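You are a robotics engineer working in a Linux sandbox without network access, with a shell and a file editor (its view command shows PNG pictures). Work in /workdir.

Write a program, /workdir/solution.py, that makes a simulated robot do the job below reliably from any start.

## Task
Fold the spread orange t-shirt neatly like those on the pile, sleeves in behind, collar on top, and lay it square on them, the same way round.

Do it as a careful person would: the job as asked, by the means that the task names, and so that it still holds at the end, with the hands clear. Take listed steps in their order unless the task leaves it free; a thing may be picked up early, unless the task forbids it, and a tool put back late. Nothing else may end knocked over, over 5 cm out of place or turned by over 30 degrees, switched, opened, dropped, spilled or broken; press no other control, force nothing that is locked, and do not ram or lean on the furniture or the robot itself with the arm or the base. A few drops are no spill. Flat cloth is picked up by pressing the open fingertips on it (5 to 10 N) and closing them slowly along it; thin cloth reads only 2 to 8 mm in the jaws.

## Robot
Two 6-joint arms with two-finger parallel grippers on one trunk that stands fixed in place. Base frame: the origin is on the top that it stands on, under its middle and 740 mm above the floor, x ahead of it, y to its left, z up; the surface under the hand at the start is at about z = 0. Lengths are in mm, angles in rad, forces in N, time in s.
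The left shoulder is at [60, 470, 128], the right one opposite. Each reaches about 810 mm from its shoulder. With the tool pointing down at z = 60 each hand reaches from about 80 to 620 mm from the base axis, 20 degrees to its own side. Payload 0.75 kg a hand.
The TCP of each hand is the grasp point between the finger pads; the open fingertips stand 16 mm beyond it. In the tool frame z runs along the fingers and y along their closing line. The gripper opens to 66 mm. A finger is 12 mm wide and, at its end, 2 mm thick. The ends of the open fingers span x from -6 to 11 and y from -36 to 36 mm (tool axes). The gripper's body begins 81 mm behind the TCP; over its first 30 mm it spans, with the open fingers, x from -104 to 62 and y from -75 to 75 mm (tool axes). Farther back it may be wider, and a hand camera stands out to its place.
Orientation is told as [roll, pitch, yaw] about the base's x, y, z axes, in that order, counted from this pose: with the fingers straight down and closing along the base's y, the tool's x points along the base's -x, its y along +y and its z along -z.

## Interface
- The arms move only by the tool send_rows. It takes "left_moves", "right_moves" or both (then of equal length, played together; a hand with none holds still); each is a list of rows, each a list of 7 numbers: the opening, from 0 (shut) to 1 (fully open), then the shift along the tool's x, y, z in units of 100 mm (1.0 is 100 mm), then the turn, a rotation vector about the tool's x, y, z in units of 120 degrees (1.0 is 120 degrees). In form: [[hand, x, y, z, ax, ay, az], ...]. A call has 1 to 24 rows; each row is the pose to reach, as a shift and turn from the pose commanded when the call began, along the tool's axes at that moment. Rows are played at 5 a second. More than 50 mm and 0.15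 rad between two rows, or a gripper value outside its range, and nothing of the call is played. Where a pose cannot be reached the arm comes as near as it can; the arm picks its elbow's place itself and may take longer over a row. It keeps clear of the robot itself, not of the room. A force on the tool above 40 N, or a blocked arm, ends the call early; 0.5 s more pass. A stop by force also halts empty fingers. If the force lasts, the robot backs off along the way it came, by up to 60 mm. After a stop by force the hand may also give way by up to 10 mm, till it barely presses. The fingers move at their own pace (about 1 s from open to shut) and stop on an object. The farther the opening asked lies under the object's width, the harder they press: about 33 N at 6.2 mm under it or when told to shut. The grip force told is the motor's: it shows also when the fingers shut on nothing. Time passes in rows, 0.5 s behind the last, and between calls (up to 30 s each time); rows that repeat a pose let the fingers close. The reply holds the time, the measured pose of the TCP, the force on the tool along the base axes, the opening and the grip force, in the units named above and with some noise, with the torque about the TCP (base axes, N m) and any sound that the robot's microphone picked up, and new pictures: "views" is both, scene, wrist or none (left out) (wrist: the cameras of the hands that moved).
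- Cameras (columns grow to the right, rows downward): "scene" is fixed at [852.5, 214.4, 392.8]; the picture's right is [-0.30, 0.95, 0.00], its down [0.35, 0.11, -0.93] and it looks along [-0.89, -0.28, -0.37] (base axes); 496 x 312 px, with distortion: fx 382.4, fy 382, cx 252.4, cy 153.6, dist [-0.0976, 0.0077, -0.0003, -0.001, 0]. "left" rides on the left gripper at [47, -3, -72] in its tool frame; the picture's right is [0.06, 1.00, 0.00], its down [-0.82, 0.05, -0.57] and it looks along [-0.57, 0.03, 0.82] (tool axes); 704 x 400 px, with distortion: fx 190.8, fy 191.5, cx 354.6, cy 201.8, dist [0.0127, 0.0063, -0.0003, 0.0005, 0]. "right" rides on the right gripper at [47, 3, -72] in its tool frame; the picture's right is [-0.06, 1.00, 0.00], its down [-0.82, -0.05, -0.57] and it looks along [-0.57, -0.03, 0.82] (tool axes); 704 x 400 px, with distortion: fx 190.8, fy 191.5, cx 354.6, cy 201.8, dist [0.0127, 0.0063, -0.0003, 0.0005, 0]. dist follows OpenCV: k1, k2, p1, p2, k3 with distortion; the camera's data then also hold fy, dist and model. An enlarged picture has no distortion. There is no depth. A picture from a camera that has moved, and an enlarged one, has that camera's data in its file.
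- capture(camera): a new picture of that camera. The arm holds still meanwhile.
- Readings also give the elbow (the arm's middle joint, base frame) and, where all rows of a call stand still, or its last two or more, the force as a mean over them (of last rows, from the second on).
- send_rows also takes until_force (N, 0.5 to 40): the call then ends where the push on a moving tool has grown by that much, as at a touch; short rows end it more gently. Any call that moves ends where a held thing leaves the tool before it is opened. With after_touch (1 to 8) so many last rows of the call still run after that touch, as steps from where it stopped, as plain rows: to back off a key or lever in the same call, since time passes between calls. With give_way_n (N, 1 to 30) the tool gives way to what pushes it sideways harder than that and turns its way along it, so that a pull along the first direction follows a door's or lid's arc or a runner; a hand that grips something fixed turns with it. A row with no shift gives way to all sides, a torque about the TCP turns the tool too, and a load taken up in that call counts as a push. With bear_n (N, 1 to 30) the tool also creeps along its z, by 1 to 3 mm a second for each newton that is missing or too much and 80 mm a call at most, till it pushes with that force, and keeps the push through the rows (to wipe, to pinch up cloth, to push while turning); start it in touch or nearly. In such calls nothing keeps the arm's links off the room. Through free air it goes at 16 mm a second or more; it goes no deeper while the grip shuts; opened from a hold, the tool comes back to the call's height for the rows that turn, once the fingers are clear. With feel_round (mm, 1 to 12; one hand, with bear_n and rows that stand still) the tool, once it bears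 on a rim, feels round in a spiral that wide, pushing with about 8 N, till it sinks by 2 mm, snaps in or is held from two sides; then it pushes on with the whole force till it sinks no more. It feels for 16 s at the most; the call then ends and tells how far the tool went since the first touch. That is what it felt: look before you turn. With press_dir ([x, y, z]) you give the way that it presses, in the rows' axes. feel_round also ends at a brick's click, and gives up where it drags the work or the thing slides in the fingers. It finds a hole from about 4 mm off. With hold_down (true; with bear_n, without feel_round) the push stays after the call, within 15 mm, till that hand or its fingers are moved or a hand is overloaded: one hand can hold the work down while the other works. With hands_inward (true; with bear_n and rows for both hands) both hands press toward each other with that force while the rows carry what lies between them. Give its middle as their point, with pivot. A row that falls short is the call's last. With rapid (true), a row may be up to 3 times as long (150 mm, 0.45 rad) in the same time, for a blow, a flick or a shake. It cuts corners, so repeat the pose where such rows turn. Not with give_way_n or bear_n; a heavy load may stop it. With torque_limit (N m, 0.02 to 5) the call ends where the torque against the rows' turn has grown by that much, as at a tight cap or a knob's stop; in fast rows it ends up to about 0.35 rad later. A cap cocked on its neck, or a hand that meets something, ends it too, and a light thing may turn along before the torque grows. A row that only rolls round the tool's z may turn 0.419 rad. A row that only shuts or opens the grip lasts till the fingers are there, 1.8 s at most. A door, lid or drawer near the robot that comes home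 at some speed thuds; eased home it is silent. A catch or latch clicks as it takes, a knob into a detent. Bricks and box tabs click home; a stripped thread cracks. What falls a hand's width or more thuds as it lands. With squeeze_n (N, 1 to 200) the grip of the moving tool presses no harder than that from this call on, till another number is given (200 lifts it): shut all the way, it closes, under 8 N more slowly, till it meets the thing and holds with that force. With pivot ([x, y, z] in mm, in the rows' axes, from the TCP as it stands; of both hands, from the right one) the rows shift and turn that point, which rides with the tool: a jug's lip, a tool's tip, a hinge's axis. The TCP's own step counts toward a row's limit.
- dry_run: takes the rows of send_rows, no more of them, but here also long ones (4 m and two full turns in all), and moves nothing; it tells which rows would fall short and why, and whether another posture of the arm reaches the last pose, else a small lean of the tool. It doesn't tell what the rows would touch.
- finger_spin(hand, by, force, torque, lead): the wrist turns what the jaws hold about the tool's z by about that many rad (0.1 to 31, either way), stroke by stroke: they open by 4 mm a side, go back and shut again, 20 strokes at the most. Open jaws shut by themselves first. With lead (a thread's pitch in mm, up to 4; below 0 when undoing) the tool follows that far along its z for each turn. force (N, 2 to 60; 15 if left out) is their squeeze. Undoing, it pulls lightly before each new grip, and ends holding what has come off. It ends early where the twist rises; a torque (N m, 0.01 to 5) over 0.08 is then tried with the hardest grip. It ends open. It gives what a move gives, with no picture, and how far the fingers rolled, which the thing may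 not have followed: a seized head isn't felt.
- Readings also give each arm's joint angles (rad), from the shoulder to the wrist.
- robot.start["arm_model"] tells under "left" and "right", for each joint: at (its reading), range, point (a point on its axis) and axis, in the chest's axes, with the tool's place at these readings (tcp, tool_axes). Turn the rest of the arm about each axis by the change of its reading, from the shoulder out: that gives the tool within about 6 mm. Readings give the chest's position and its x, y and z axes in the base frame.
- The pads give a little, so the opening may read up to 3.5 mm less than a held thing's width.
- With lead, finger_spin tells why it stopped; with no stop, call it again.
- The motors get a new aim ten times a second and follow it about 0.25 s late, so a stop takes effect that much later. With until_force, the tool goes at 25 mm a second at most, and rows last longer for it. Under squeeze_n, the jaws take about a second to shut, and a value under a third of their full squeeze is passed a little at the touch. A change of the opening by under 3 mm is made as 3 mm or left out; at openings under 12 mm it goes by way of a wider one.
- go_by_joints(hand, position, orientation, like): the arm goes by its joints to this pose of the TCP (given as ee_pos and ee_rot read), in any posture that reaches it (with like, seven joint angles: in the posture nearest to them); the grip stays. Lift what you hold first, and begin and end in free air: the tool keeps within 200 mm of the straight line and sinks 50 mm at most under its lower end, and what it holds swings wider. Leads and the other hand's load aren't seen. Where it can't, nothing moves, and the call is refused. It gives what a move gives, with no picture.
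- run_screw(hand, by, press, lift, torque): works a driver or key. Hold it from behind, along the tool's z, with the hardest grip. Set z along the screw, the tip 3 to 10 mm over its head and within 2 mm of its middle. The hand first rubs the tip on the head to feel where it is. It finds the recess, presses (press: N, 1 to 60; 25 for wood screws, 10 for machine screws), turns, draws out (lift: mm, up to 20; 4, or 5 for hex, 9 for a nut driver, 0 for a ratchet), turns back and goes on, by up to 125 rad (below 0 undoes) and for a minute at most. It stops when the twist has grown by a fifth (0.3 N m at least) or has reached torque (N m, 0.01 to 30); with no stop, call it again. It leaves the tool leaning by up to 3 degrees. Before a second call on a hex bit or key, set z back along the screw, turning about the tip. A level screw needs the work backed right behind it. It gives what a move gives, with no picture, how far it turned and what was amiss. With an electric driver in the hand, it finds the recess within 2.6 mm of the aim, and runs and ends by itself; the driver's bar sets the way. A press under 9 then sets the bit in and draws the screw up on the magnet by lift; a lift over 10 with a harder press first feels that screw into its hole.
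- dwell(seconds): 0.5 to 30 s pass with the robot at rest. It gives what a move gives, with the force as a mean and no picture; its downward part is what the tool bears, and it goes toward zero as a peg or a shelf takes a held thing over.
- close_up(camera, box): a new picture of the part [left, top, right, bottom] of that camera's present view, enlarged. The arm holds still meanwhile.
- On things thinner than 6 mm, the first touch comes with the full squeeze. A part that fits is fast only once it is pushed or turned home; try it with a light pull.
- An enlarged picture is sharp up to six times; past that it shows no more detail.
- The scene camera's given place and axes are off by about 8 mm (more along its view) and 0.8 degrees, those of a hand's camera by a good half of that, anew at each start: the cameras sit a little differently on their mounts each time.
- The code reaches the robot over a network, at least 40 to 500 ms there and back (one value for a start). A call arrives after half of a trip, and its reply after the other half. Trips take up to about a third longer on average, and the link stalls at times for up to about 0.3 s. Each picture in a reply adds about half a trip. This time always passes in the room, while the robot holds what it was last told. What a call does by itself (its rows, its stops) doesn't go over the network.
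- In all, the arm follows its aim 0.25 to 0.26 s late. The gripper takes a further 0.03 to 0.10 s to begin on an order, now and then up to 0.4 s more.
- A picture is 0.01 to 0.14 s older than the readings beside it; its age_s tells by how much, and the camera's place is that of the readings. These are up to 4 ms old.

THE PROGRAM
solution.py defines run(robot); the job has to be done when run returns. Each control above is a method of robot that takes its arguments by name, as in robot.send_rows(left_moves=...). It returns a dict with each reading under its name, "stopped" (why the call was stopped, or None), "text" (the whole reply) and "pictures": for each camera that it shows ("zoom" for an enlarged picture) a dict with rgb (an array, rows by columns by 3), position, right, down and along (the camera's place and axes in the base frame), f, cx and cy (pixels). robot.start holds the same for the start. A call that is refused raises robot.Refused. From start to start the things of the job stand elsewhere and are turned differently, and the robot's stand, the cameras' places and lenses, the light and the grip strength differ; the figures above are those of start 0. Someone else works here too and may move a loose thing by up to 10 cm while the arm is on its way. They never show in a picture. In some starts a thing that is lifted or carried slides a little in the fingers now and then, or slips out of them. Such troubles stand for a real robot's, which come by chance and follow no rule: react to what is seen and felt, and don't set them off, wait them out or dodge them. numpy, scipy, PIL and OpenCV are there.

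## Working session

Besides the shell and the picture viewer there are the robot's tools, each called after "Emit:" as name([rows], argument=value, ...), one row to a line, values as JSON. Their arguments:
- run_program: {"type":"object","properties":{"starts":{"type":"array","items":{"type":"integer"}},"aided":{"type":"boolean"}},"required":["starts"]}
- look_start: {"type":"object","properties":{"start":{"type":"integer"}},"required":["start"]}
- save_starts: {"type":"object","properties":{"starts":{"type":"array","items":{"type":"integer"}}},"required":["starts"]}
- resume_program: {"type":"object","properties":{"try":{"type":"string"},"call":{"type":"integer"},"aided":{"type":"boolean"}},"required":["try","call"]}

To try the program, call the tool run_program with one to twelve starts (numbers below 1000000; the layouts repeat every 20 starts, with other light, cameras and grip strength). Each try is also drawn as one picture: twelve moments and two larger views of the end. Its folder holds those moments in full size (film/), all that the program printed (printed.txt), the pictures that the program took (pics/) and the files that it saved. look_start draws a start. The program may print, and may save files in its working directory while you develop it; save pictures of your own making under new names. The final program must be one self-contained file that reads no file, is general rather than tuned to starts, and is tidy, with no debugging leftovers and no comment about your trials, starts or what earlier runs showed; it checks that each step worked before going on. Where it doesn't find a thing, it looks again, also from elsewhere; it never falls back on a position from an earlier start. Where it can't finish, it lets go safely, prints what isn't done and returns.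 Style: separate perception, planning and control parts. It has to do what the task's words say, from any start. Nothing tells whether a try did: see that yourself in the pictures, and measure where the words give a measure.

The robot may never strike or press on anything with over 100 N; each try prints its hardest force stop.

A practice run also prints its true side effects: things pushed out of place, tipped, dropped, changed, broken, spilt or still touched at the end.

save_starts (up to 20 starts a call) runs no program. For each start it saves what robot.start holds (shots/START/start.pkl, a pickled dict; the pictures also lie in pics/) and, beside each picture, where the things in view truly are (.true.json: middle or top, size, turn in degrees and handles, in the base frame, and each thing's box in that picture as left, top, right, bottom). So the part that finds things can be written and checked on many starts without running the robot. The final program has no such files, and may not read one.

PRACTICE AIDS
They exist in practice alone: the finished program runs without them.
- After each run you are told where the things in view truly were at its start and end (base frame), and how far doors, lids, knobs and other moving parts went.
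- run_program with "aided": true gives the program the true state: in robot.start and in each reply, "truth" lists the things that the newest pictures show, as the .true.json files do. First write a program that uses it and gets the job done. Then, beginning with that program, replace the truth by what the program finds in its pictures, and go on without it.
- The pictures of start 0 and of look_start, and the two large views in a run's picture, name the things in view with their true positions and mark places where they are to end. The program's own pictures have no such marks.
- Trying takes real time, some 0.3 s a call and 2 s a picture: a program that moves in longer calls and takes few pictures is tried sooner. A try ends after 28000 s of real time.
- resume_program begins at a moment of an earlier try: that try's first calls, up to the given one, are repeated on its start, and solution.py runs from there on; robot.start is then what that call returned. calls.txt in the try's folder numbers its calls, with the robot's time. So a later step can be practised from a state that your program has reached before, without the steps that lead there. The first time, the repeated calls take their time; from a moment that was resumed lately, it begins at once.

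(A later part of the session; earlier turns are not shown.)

View /workdir/dev/scenes_a.png

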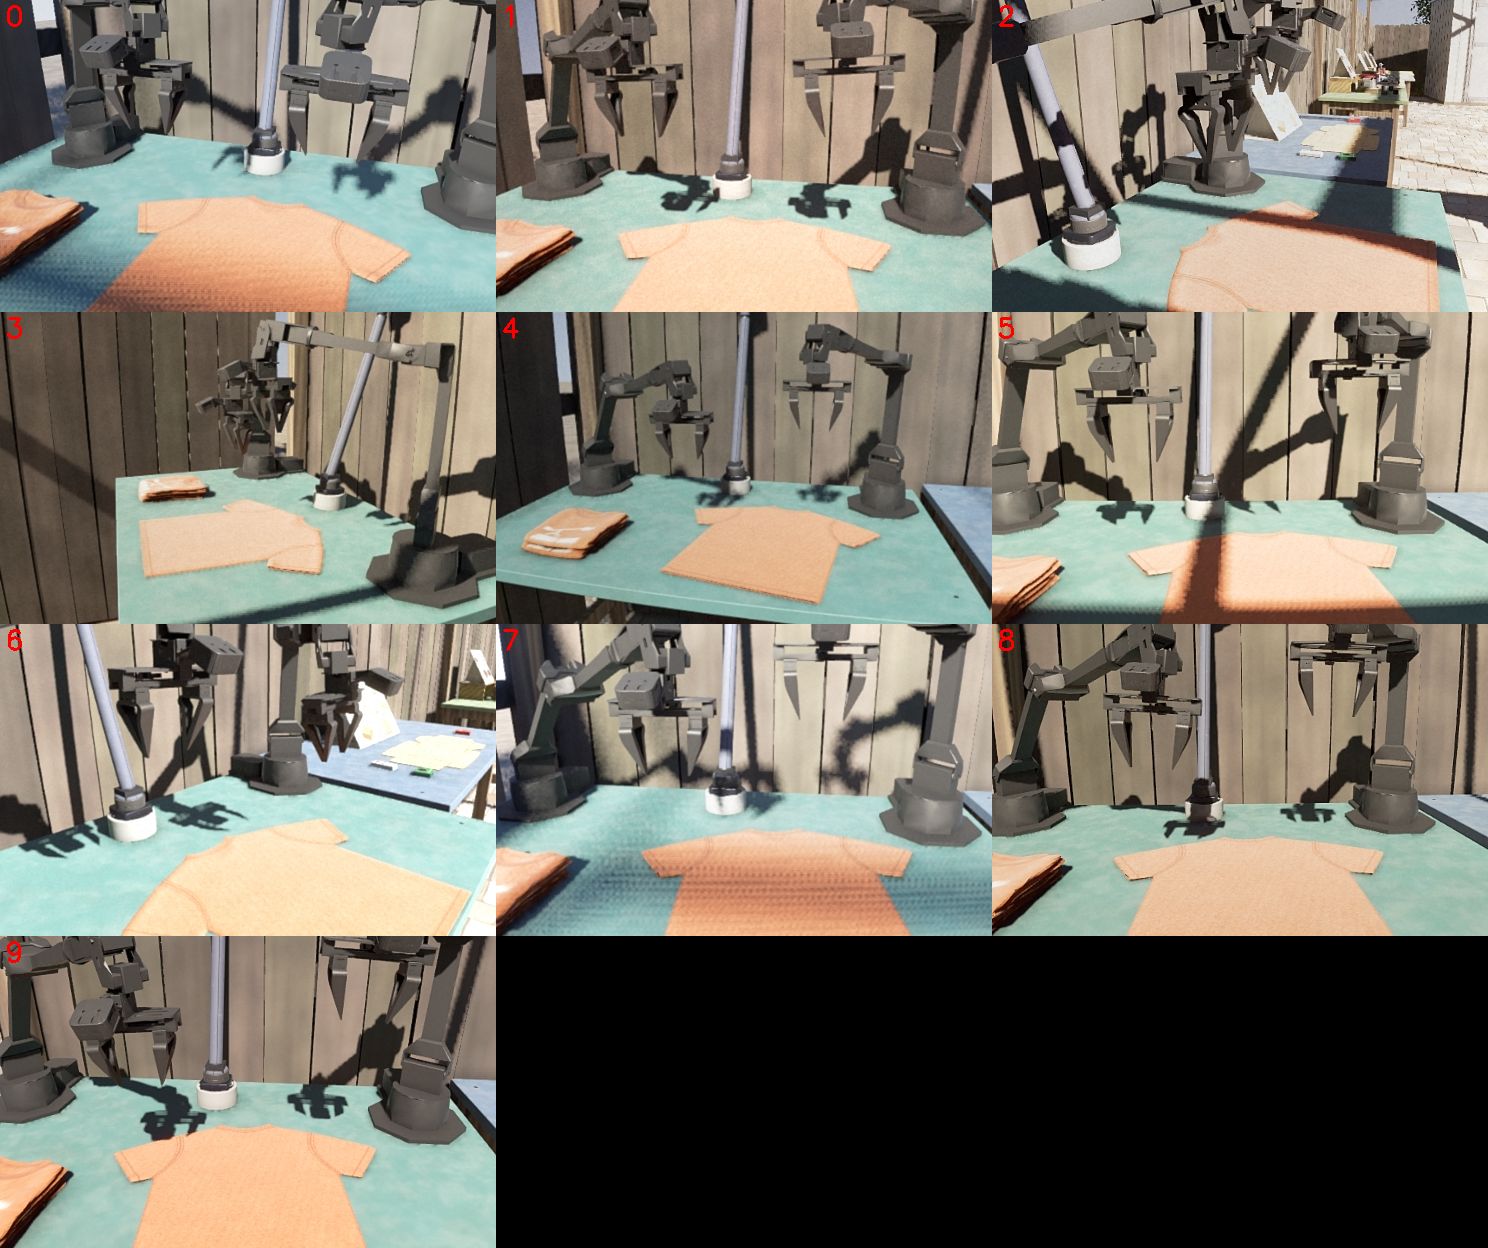

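View /workdir/dev/scenes_b.png

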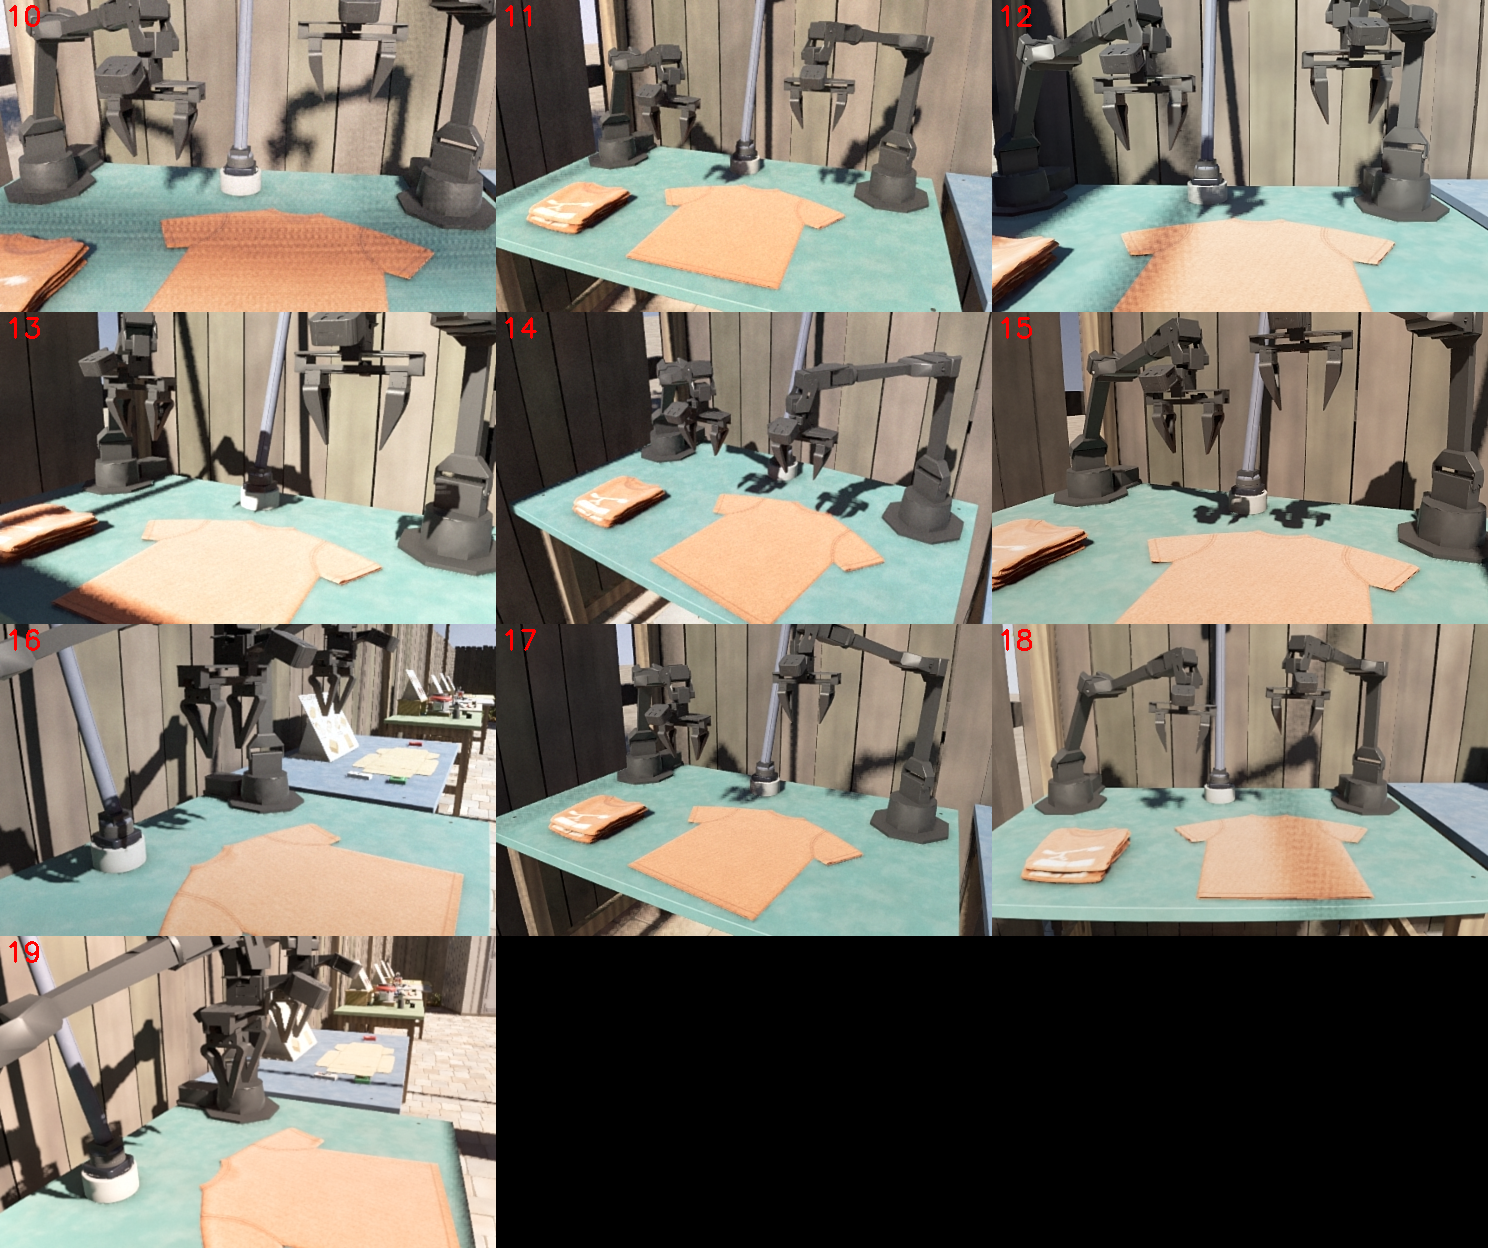

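```bash
cd /workdir && cat > solution.py <<'E'
import numpy as np, time, pickle
from scipy.spatial.transform import Rotation as Rot
R0=np.diag([-1.,1,-1])
def rpy(r): return Rot.from_euler('xyz',r).as_matrix()@R0
class C:
    def __init__(s,robot):
        s.r=robot; s.last=robot.start
        s.cmd={h:(np.array(s.last[h+'_ee_pos']),rpy(s.last[h+'_ee_rot'])) for h in('left','right')}
        s.g={'left':1.,'right':1.}
    def move(s,tg,n=None,grip=None,**kw):
        N=1
        for h,(p,R) in tg.items():
            p0,Ra=s.cmd[h]
            N=max(N,int(np.ceil(np.linalg.norm(np.array(p)-p0)/35)),int(np.ceil(Rot.from_matrix(Ra.T@R).magnitude()/0.13)))
        N=n or N
        a={}
        for h,(p,R) in tg.items():
            p0,Ra=s.cmd[h]; d=Ra.T@(np.array(p)-p0)/100; w=Rot.from_matrix(Ra.T@R).as_rotvec()/np.radians(120)
            g1=s.g[h] if grip is None else grip
            a[h+'_moves']=[[float(s.g[h]+(g1-s.g[h])*k/N),*map(float,d*k/N),*map(float,w*k/N)] for k in range(1,N+1)]
            s.cmd[h]=(np.array(p,float),R); s.g[h]=g1
        t=time.time()
        if kw.pop('dry',0): print('DRY',s.r.dry_run(**a))
        s.last=s.r.send_rows(**a,**kw)
        print('--- cmd',{h:np.round(v[0],1) for h,v in tg.items()},kw,'real',round(time.time()-t,1)); print(s.last['text'])
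        return s.last
def run(robot):
    print([m for m in dir(robot) if not m.startswith('_')])
    c=C(robot)
    r=c.move({'left':([330,200,300],rpy([0,0.5,0])),'right':([380,-300,250],rpy([0,0.5,0]))},views='both',dry=1)
    print({k:v for k,v in r.items() if k not in('text','pictures')})
    robot.close_up(camera='right',box=[200,50,500,250])
    c.move({'left':([560,260,60],rpy([0,0,0])),'right':([330,-200,200],rpy([0,0.,0]))},views='both')
    c.move({'left':([560,260,30],rpy([0,0,0]))},n=4)
    c.move({'left':([560,260,30],rpy([0,0,0]))},n=8,bear_n=6,views='both')
    c.move({'left':([560,260,30],rpy([0,0,0]))},n=10,grip=0,bear_n=6,views='both')
    c.move({'left':([560,260,90],rpy([0,0,0]))},n=6,views='both',dry=1)
    c.move({'left':([560,200,90],rpy([0,0,0]))},n=6,views='both')
E
```

```text
(no output)
```

Emit:
run_program(starts=[4], aided=true)

```text
start 4: the program ran to its end; ended at 21 s after 10 calls; force stops 0; side effects: crew tee is still touched; picture: runs/003_start4/film.png
truly, at the start (base frame, mm): orange t-shirt middle [351.0, 167.0, 2.0], its own corners (two of the hem, then the upper outer ends) [[605.0, 296.0, 2.0], [554.0, -33.0, 2.0], [198.0, -65.0, 3.0], [277.0, 434.0, 3.0]], the middle of its top edge [151.0, 198.0, 2.0], 100% lying open; folded orange t-shirt middle [437.0, -297.0, 31.0], turned 91.0 degrees; folded orange t-shirt middle [439.0, -300.0, 10.0], turned 89.0 degrees
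truly, at the end (base frame, mm): orange t-shirt middle [365.0, 167.0, 7.0], its own corners (two of the hem, then the upper outer ends) [[598.0, 211.0, 54.0], [571.0, -5.0, 2.0], [213.0, -59.0, 2.0], [318.0, 426.0, 2.0]], the middle of its top edge [169.0, 205.0, 2.0], 91% lying open; folded orange t-shirt middle [437.0, -297.0, 31.0], turned 91.0 degrees; folded orange t-shirt middle [439.0, -300.0, 10.0], turned 89.0 degrees
's z of: [3.316, -2.618]
chest position: [0.0, -0.3, 127.9]
chest axes: [[1.0, 0.0, 0.0001], [0.0, 1.0, 0.0001], [-0.0001, -0.0001, 1.0]]
DRY {'stopped': None, 'text': 'every row is in reach', 'every row is in reach': '', 'truth': [{'name': 'orange t-shirt', 'centre': [360.0, 173.0, 3.0], 'corners': [[288.0, 436.0, 2.0], [214.0, -61.0, 3.0], [570.0, -12.0, 2.0], [606.0, 270.0, 2.0]], 'top_z': 25.0, 'own_corners': [[606.0, 270.0, 2.0], [570.0, -12.0, 2.0], [214.0, -61.0, 3.0], [288.0, 436.0, 2.0]], 'lies_open': 1.0, 'neck': [160.0, 201.0, 2.0]}, {'name': 'folded orange t-shirt', 'centre': [437.0, -297.0, 31.0], 'size': [189.0, 229.0, 21.0], 'yaw': 91.0, 'tilt': 0, 'foot_top_z': [21.0, 42.0]}, {'name': 'folded orange t-shirt', 'centre': [439.0, -300.0, 10.0], 'size': [189.0, 229.0, 21.0], 'yaw': 89.0, 'tilt': 0, 'foot_top_z': [-2.0, 22.0]}], 'pictures': {}}
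--- cmd {'left': array([560, 260,  90])} {'views': 'both'} real 10.6
t: 18.0
left_ee_pos: [569.5, 267.0, 52.7]
left_ee_rot: [0.009, -0.03, 0.0]
left_force: [0.7, 0.0, -1.3]
left_wrist_torque: [-0.04, -0.08, -0.02]
left_finger_gap: 3.4
left_finger_force: 29.9
left_joint angles: [0.386, 0.752, 0.0, 1.0, -0.019, 1.367, 0.389]
left_elbow: [289.8, 376.2, 305.9]
right_ee_pos: [329.3, -200.4, 197.5]
right_ee_rot: [0.003, 0.014, 0.002]
right_force: [1.7, 1.3, 0.2]
right_wrist_torque: [0.01, 0.03, 0.0]
right_finger_gap: 66.0
right_finger_force: 0.0
right_joint angles: [0.778, 0.08, 0.0, 1.573, 0.012, 1.494, 0.775]
right_elbow: [119.9, -411.1, 422.0]
left joints allow a turn about the tool's z of: [3.316, -2.618]
chest position: [0.0, -0.3, 127.9]
chest axes: [[1.0, 0.0, 0.0], [0.0, 1.0, 0.0], [0.0, 0.0, 1.0]]
--- cmd {'left': array([560, 200,  90])} {'views': 'both'} real 8.7
t: 20.2
left_ee_pos: [570.4, 206.1, 70.9]
left_ee_rot: [-0.002, -0.056, -0.003]
left_force: [-5.8, 3.7, 0.3]
left_wrist_torque: [-0.04, -0.09, -0.01]
left_finger_gap: 3.4
left_finger_force: 30.2
left_joint angles: [0.485, 0.852, 0.0, 0.754, -0.024, 1.485, 0.482]
left_elbow: [294.2, 346.2, 280.9]
right_ee_pos: [329.3, -200.4, 197.6]
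right_ee_rot: [0.003, 0.014, 0.002]
right_force: [1.5, 1.4, 0.5]
right_wrist_torque: [0.02, 0.03, -0.01]
right_finger_gap: 66.0
right_finger_force: 0.0
right_joint angles: [0.778, 0.08, 0.0, 1.574, 0.012, 1.494, 0.775]
right_elbow: [118.9, -411.0, 422.0]
left joints allow a turn about the tool's z of: [3.491, -2.443]
chest position: [0.0, -0.3, 127.9]
chest axes: [[1.0, 0.0, 0.0], [0.0, 1.0, 0.0], [0.0, 0.0, 1.0]]
```

```bash
ls /workdir/runs
```

```text
002_start1
003_start4
```

```bash
cd /workdir/runs/003_start4; ls -R . | head -80; cat calls.txt; grep -v -e '^right_' -e '^chest' printed.txt | cut -c1-600
```

```text
.:
calls.txt
film
film.png
pics
printed.txt
solution.py

./film:
00_0s.png
01_3s.png
02_3s.png
03_6s.png
04_10s.png
05_10s.png
06_16s.png
07_16s.png
08_18s.png
09_20s.png
10_20s.png
11_21s.png

./pics:
000_left.json
000_left.png
000_right.json
000_right.png
000_scene.json
000_scene.png
002_left.json
002_left.png
002_right.json
002_right.png
002_scene.json
002_scene.png
003_zoom.json
003_zoom.png
004_left.json
004_left.png
004_right.json
004_right.png
004_scene.json
004_scene.png
006_left.json
006_left.png
006_scene.json
006_scene.png
007_left.json
007_left.png
007_scene.json
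007_scene.png
009_left.json
009_left.png
009_scene.json
009_scene.png
010_left.json
010_left.png
010_scene.json
010_scene.png
1 0.2 s dry_run
2 2.7 s send_rows
3 3.3 s close_up
4 6.2 s send_rows
5 8.1 s send_rows
6 10.5 s send_rows
7 15.5 s send_rows
8 16.0 s dry_run
9 18.0 s send_rows
10 20.2 s send_rows
['Refused', 'start']
DRY {'stopped': None, 'text': 'left hand would fall short: row 8 (row 8: joint 5 at its end (1 is at the shoulder); short by 9.0 mm and 0.07 rad; no clear posture reaches the last pose from here; it does with the tool turned by [-0.227, 0.0, 0.122] rad about the base axes)', 'left hand would fall short': 'row 8 (row 8: joint 5 at its end (1 is at the shoulder); short by 9.0 mm and 0.07 rad; no clear posture reaches the last pose from here; it does with the tool turned by [-0.227, 0.0, 0.122] rad about the base axes)', 'truth': [{'name': 'orange t-shirt', 'centre': [351.0, 167.0, 2.0], 'corners
--- cmd {'left': array([330, 200, 300]), 'right': array([ 380, -300,  250])} {'views': 'both'} real 3.1
t: 2.7
left_ee_pos: [327.1, 208.8, 297.9]
left_ee_rot: [-0.002, 0.431, -0.005]
left_force: [-3.4, 3.2, -2.4]
left_wrist_torque: [-0.03, -0.09, 0.07]
left_finger_gap: 66.0
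left_finger_force: 0.1
left_joint angles: [0.641, 0.314, 0.0, 0.97, 0.311, 2.189, 0.773]
left_elbow: [180.0, 381.0, 395.1]
left hand out of reach, approached as far as the arm can: row 8 (row 8: joint 5 at its end (1 is at the shoulder); short by 9.0 mm and 0.07 rad)
left joints allow a turn about the tool's z of: [3.84, -2.269]
right joints allow a turn about the tool's z of: [2.443, -3.491]
{'stopped': None, 't': 2.7, 'left_ee_pos': [327.1, 208.8, 297.9], 'left_ee_rot': [-0.002, 0.431, -0.005], 'left_force': [-3.4, 3.2, -2.4], 'left_wrist_torque': [-0.03, -0.09, 0.07], 'left_finger_gap': 66.0, 'left_finger_force': 0.1, 'left_joint angles': [0.641, 0.314, 0.0, 0.97, 0.311, 2.189, 0.773], 'left_elbow': [180.0, 381.0, 395.1], 'left hand out of reach, approached as far as the arm can': 'row 8 (row 8: joint 5 at its end (1 is at the shoulder); short by 9.0 mm and 0.07 rad)', 'right_ee_pos': [384.4, -299.0, 244.3], 'right_ee_rot': [0.005, 0.508, -0.007], 'right_force': [3.6, 0.5, -0.1]
--- cmd {'left': array([560, 260,  60]), 'right': array([ 330, -200,  200])} {'views': 'both'} real 2.8
t: 6.2
left_ee_pos: [567.8, 268.3, 70.6]
left_ee_rot: [0.0, -0.045, 0.0]
left_force: [-4.1, 1.4, -0.2]
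left_wrist_torque: [0.02, 0.12, 0.03]
left_finger_gap: 66.0
left_finger_force: 0.0
left_joint angles: [0.384, 0.714, 0.0, 1.011, -0.017, 1.375, 0.386]
left_elbow: [283.9, 379.9, 316.1]
left joints allow a turn about the tool's z of: [3.316, -2.618]
right joints allow a turn about the tool's z of: [2.269, -3.84]
--- cmd {'left': array([560, 260,  30])} {} real 1.3
t: 8.1
left_ee_pos: [574.4, 265.6, 44.9]
left_ee_rot: [-0.007, -0.065, -0.002]
left_force: [0.8, -0.4, 1.2]
left_wrist_torque: [0.04, 0.07, 0.0]
left_finger_gap: 66.0
left_finger_force: 0.1
left_joint angles: [0.384, 0.749, 0.0, 1.033, -0.017, 1.299, 0.386]
left_elbow: [289.9, 377.0, 306.9]
left joints allow a turn about the tool's z of: [3.316, -2.618]
--- cmd {'left': array([560, 260,  30])} {'bear_n': 6, 'views': 'both'} real 3.9
t: 10.5
left_ee_pos: [576.5, 264.8, 20.7]
left_ee_rot: [-0.009, -0.065, -0.002]
left_force: [1.0, -0.2, 1.8]
left_mean force: [0.76, -0.2, 1.33]
left_wrist_torque: [0.01, 0.09, -0.03]
left_finger_gap: 66.0
left_finger_force: 0.0
left_joint angles: [0.384, 0.782, 0.0, 1.054, -0.017, 1.243, 0.386]
left_elbow: [295.0, 375.1, 298.9]
left joints allow a turn about the tool's z of: [3.316, -2.618]
--- cmd {'left': array([560, 260,  30])} {'bear_n': 6, 'views': 'both'} real 22.7
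t: 15.5
left_ee_pos: [578.8, 264.4, 18.5]
left_ee_rot: [-0.011, -0.077, 0.0]
left_force: [-0.4, -0.4, 7.5]
left_mean force: [-0.02, 0.12, 7.32]
left_wrist_torque: [-0.04, -0.01, 0.0]
left_finger_gap: 3.4
left_finger_force: 29.8
left_joint angles: [0.384, 0.785, 0.0, 1.058, -0.019, 1.225, 0.389]
left_elbow: [296.1, 375.0, 297.9]
left joints allow a turn about the tool's z of: [3.316, -2.618]
DRY {'stopped': None, 'text': 'every row is in reach', 'every row is in reach': '', 'truth': [{'name': 'orange t-shirt', 'centre': [360.0, 173.0, 3.0], 'corners': [[288.0, 436.0, 2.0], [214.0, -61.0, 3.0], [570.0, -12.0, 2.0], [606.0, 270.0, 2.0]], 'top_z': 25.0, 'own_corners': [[606.0, 270.0, 2.0], [570.0, -12.0, 2.0], [214.0, -61.0, 3.0], [288.0, 436.0, 2.0]], 'lies_open': 1.0, 'neck': [160.0, 201.0, 2.0]}, {'name': 'folded orange t-shirt', 'centre': [437.0, -297.0, 31.0], 'size': [189.0, 229.0, 21.0], 'yaw': 91.0, 'tilt': 0, 'foot_top_z': [21.0, 42.0]}, {'name': 'folded orange t-shirt', 'ce
--- cmd {'left': array([560, 260,  90])} {'views': 'both'} real 10.6
t: 18.0
left_ee_pos: [569.5, 267.0, 52.7]
left_ee_rot: [0.009, -0.03, 0.0]
left_force: [0.7, 0.0, -1.3]
left_wrist_torque: [-0.04, -0.08, -0.02]
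left_finger_gap: 3.4
left_finger_force: 29.9
left_joint angles: [0.386, 0.752, 0.0, 1.0, -0.019, 1.367, 0.389]
left_elbow: [289.8, 376.2, 305.9]
left joints allow a turn about the tool's z of: [3.316, -2.618]
--- cmd {'left': array([560, 200,  90])} {'views': 'both'} real 8.7
t: 20.2
left_ee_pos: [570.4, 206.1, 70.9]
left_ee_rot: [-0.002, -0.056, -0.003]
left_force: [-5.8, 3.7, 0.3]
left_wrist_torque: [-0.04, -0.09, -0.01]
left_finger_gap: 3.4
left_finger_force: 30.2
left_joint angles: [0.485, 0.852, 0.0, 0.754, -0.024, 1.485, 0.482]
left_elbow: [294.2, 346.2, 280.9]
left joints allow a turn about the tool's z of: [3.491, -2.443]
```

View /workdir/runs/003_start4/film.png

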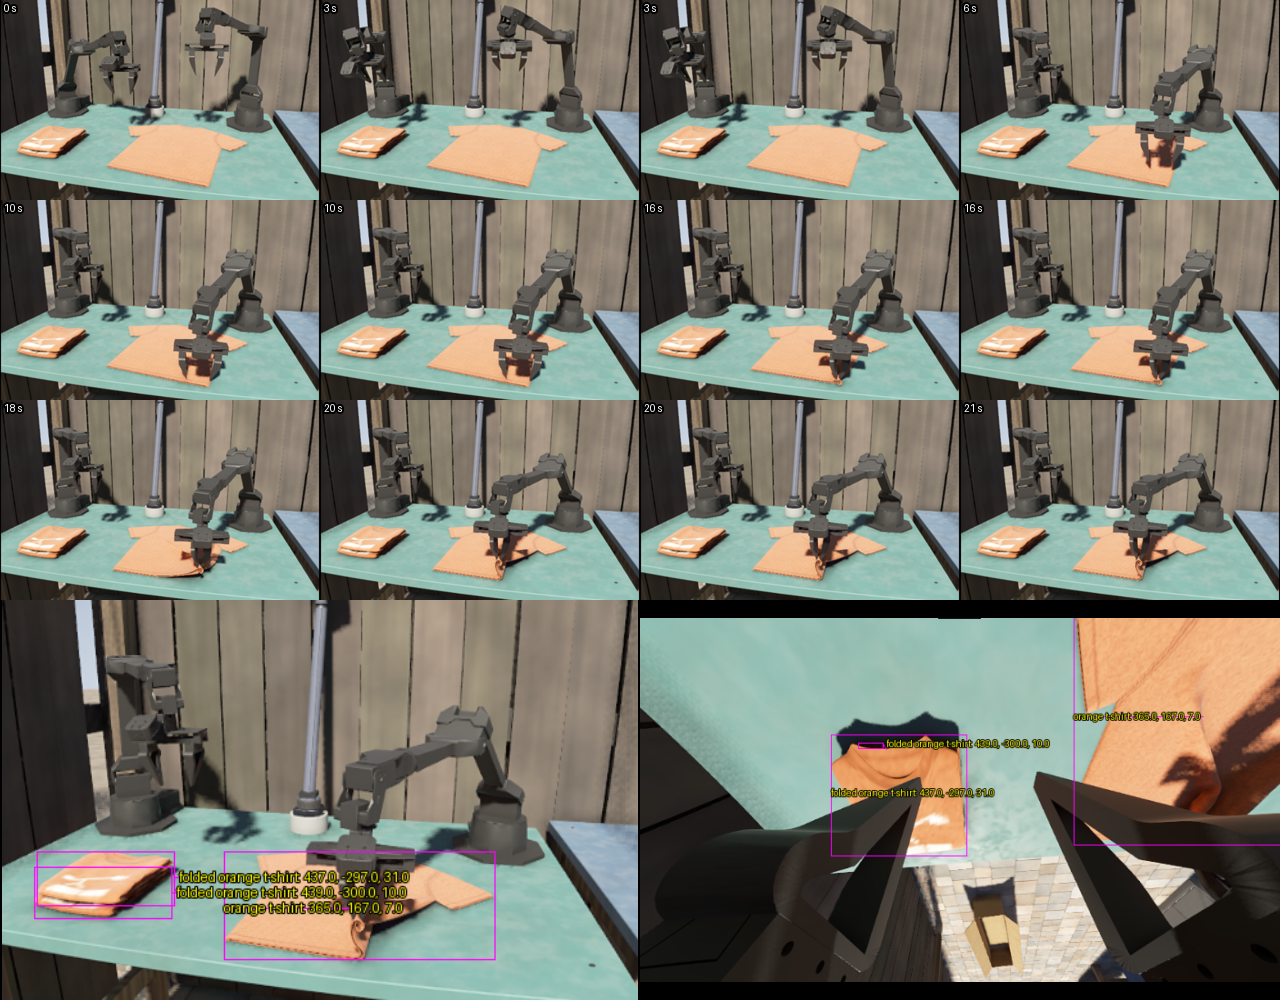

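```bash
cd /workdir && cat > dev/m.py <<'E'
import sys,cv2,numpy as np
# m.py out cols width files...
out,cols,w=sys.argv[1],int(sys.argv[2]),int(sys.argv[3])
ims=[]
for f in sys.argv[4:]:
    im=cv2.imread(f); h=int(im.shape[0]*w/im.shape[1]); im=cv2.resize(im,(w,h),interpolation=cv2.INTER_AREA if w<im.shape[1] else cv2.INTER_CUBIC)
    lab='/'.join(f.split('/')[-3:]).replace('/pics','').replace('.png','').replace('runs/','')
    cv2.putText(im,lab,(3,13),0,0.42,(0,0,0),3);cv2.putText(im,lab,(3,13),0,0.42,(0,255,255),1); ims.append(im)
H=max(i.shape[0] for i in ims)
ims=[np.pad(i,((0,H-i.shape[0]),(0,0),(0,0))) for i in ims]
while len(ims)%cols: ims.append(np.zeros_like(ims[0]))
cv2.imwrite(out,np.vstack([np.hstack(ims[k:k+cols]) for k in range(0,len(ims),cols)]))
E
P=runs/003_start4/pics; python3 dev/m.py dev/v.png 2 704 $P/002_left.png $P/002_right.png $P/006_left.png $P/007_left.png $P/009_left.png $P/010_left.png; cat $P/003_zoom.json; python3 -c "
import cv2; print(cv2.imread('$P/003_zoom.png').shape, cv2.imread('$P/../film/00_0s.png').shape)"
```

```text
{"position": [378.4, -297.0, 329.9], "right": [0.0622, 0.9977, -0.0265], "down": [0.993, -0.0593, 0.1017], "along": [0.0999, -0.0326, -0.9945], "f": 383.1, "cx": 361.1, "cy": 300.3, "age_s": 0.115}(397, 704, 3) (400, 640, 3)
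```

View /workdir/dev/v.png

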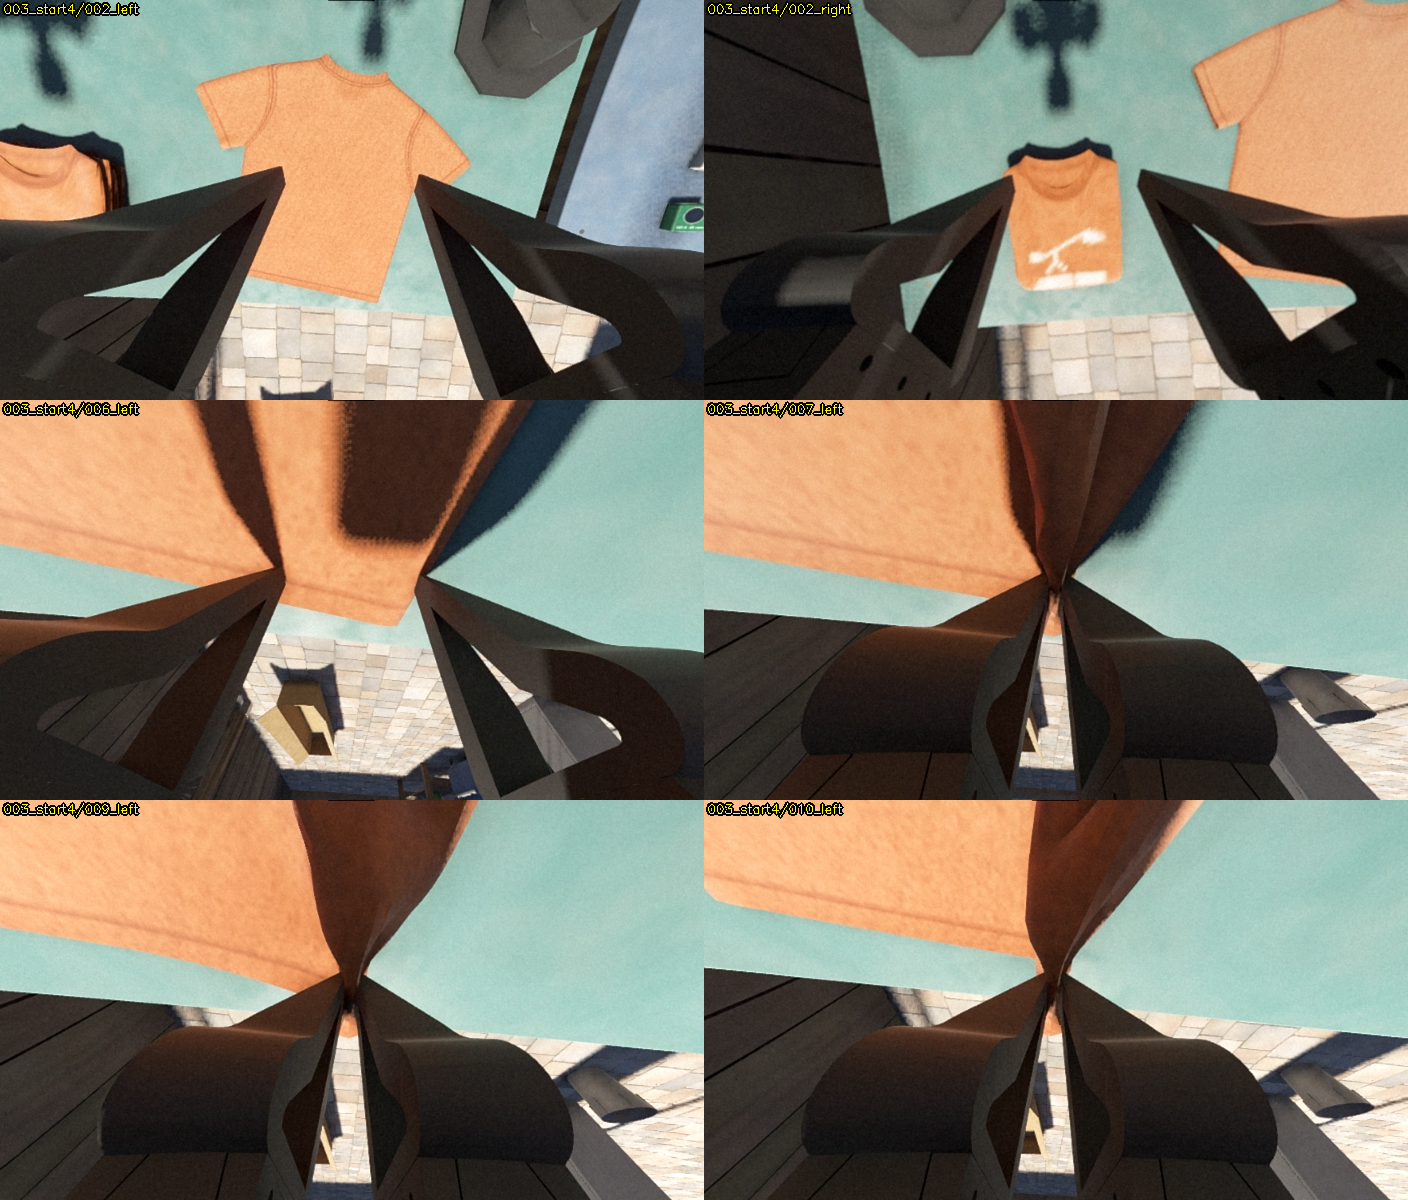

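View /workdir/runs/003_start4/pics/003_zoom.png

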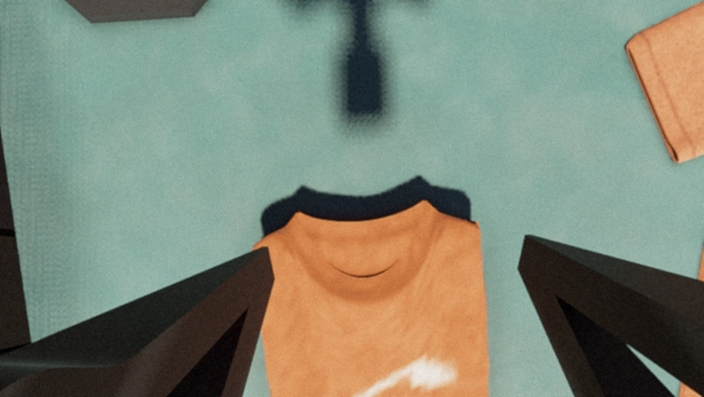

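```bash
cd /workdir && which gcc g++ cc; python3 -c "import numba" ; python3 -c "import matplotlib; print('mpl')"; cat > dev/top.py <<'E'
import pickle,json,numpy as np,cv2
def proj(p,X):
    R=np.array([p['right'],p['down'],p['along']]); c=(X-np.array(p['position']))@R.T
    z=np.maximum(c[...,2],1e-3); x=c[...,0]/z;y=c[...,1]/z
    k1,k2,p1,p2,k3=p.get('dist',[0]*5); r=x*x+y*y; g=1+k1*r+k2*r*r
    u=p['f']*(x*g+2*p1*x*y+p2*(r+2*x*x))+p['cx']; v=p.get('fy',p['f'])*(y*g+p1*(r+2*y*y)+2*p2*x*y)+p['cy']
    bad=(c[...,2]<1)|(r>6)
    return np.where(bad,-1,u),np.where(bad,-1,v)
def top(p,s=2.,z=3):
    xs=np.arange(-100,750,s); ys=np.arange(-650,650,s)
    X=np.stack([*np.meshgrid(xs,ys,indexing='ij'),np.full((len(xs),len(ys)),z)],-1)
    u,v=proj(p,X)
    return cv2.remap(p['rgb'],u.astype('f4'),v.astype('f4'),cv2.INTER_LINEAR)
def load(f):
    p=json.load(open(f.replace('.png','.json'))); p['rgb']=cv2.imread(f)[...,::-1].copy(); return p
if __name__=='__main__':
    rows=[]
    for i in (2,4,9,17):
        s=pickle.load(open(f'shots/{i}/start.pkl','rb')); t=json.load(open(f'shots/{i}/pics/000_scene.true.json'))['things'][0]
        r=[]
        for c in('scene','left','right'):
            im=top(s['pictures'][c],2.5)
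            for q in t['own_corners']+[t['neck']]: cv2.circle(im,(int((q[1]+650)/2.5),int((q[0]+100)/2.5)),2,(0,0,255),-1)
            r.append(im)
        rows.append(np.hstack(r))
    cv2.imwrite('dev/v.png',np.vstack(rows)[...,::-1])
E
python3 dev/top.py
```

```text
which: no gcc in (/usr/local/sbin:/usr/local/bin:/usr/sbin:/usr/bin:/sbin:/bin)
which: no g++ in (/usr/local/sbin:/usr/local/bin:/usr/sbin:/usr/bin:/sbin:/bin)
which: no cc in (/usr/local/sbin:/usr/local/bin:/usr/sbin:/usr/bin:/sbin:/bin)
Traceback (most recent call last):
  File "<string>", line 1, in <module>
    import numba
ModuleNotFoundError: No module named 'numba'
Traceback (most recent call last):
  File "<string>", line 1, in <module>
    import matplotlib; print('mpl')
    ^^^^^^^^^^^^^^^^^
ModuleNotFoundError: No module named 'matplotlib'
```

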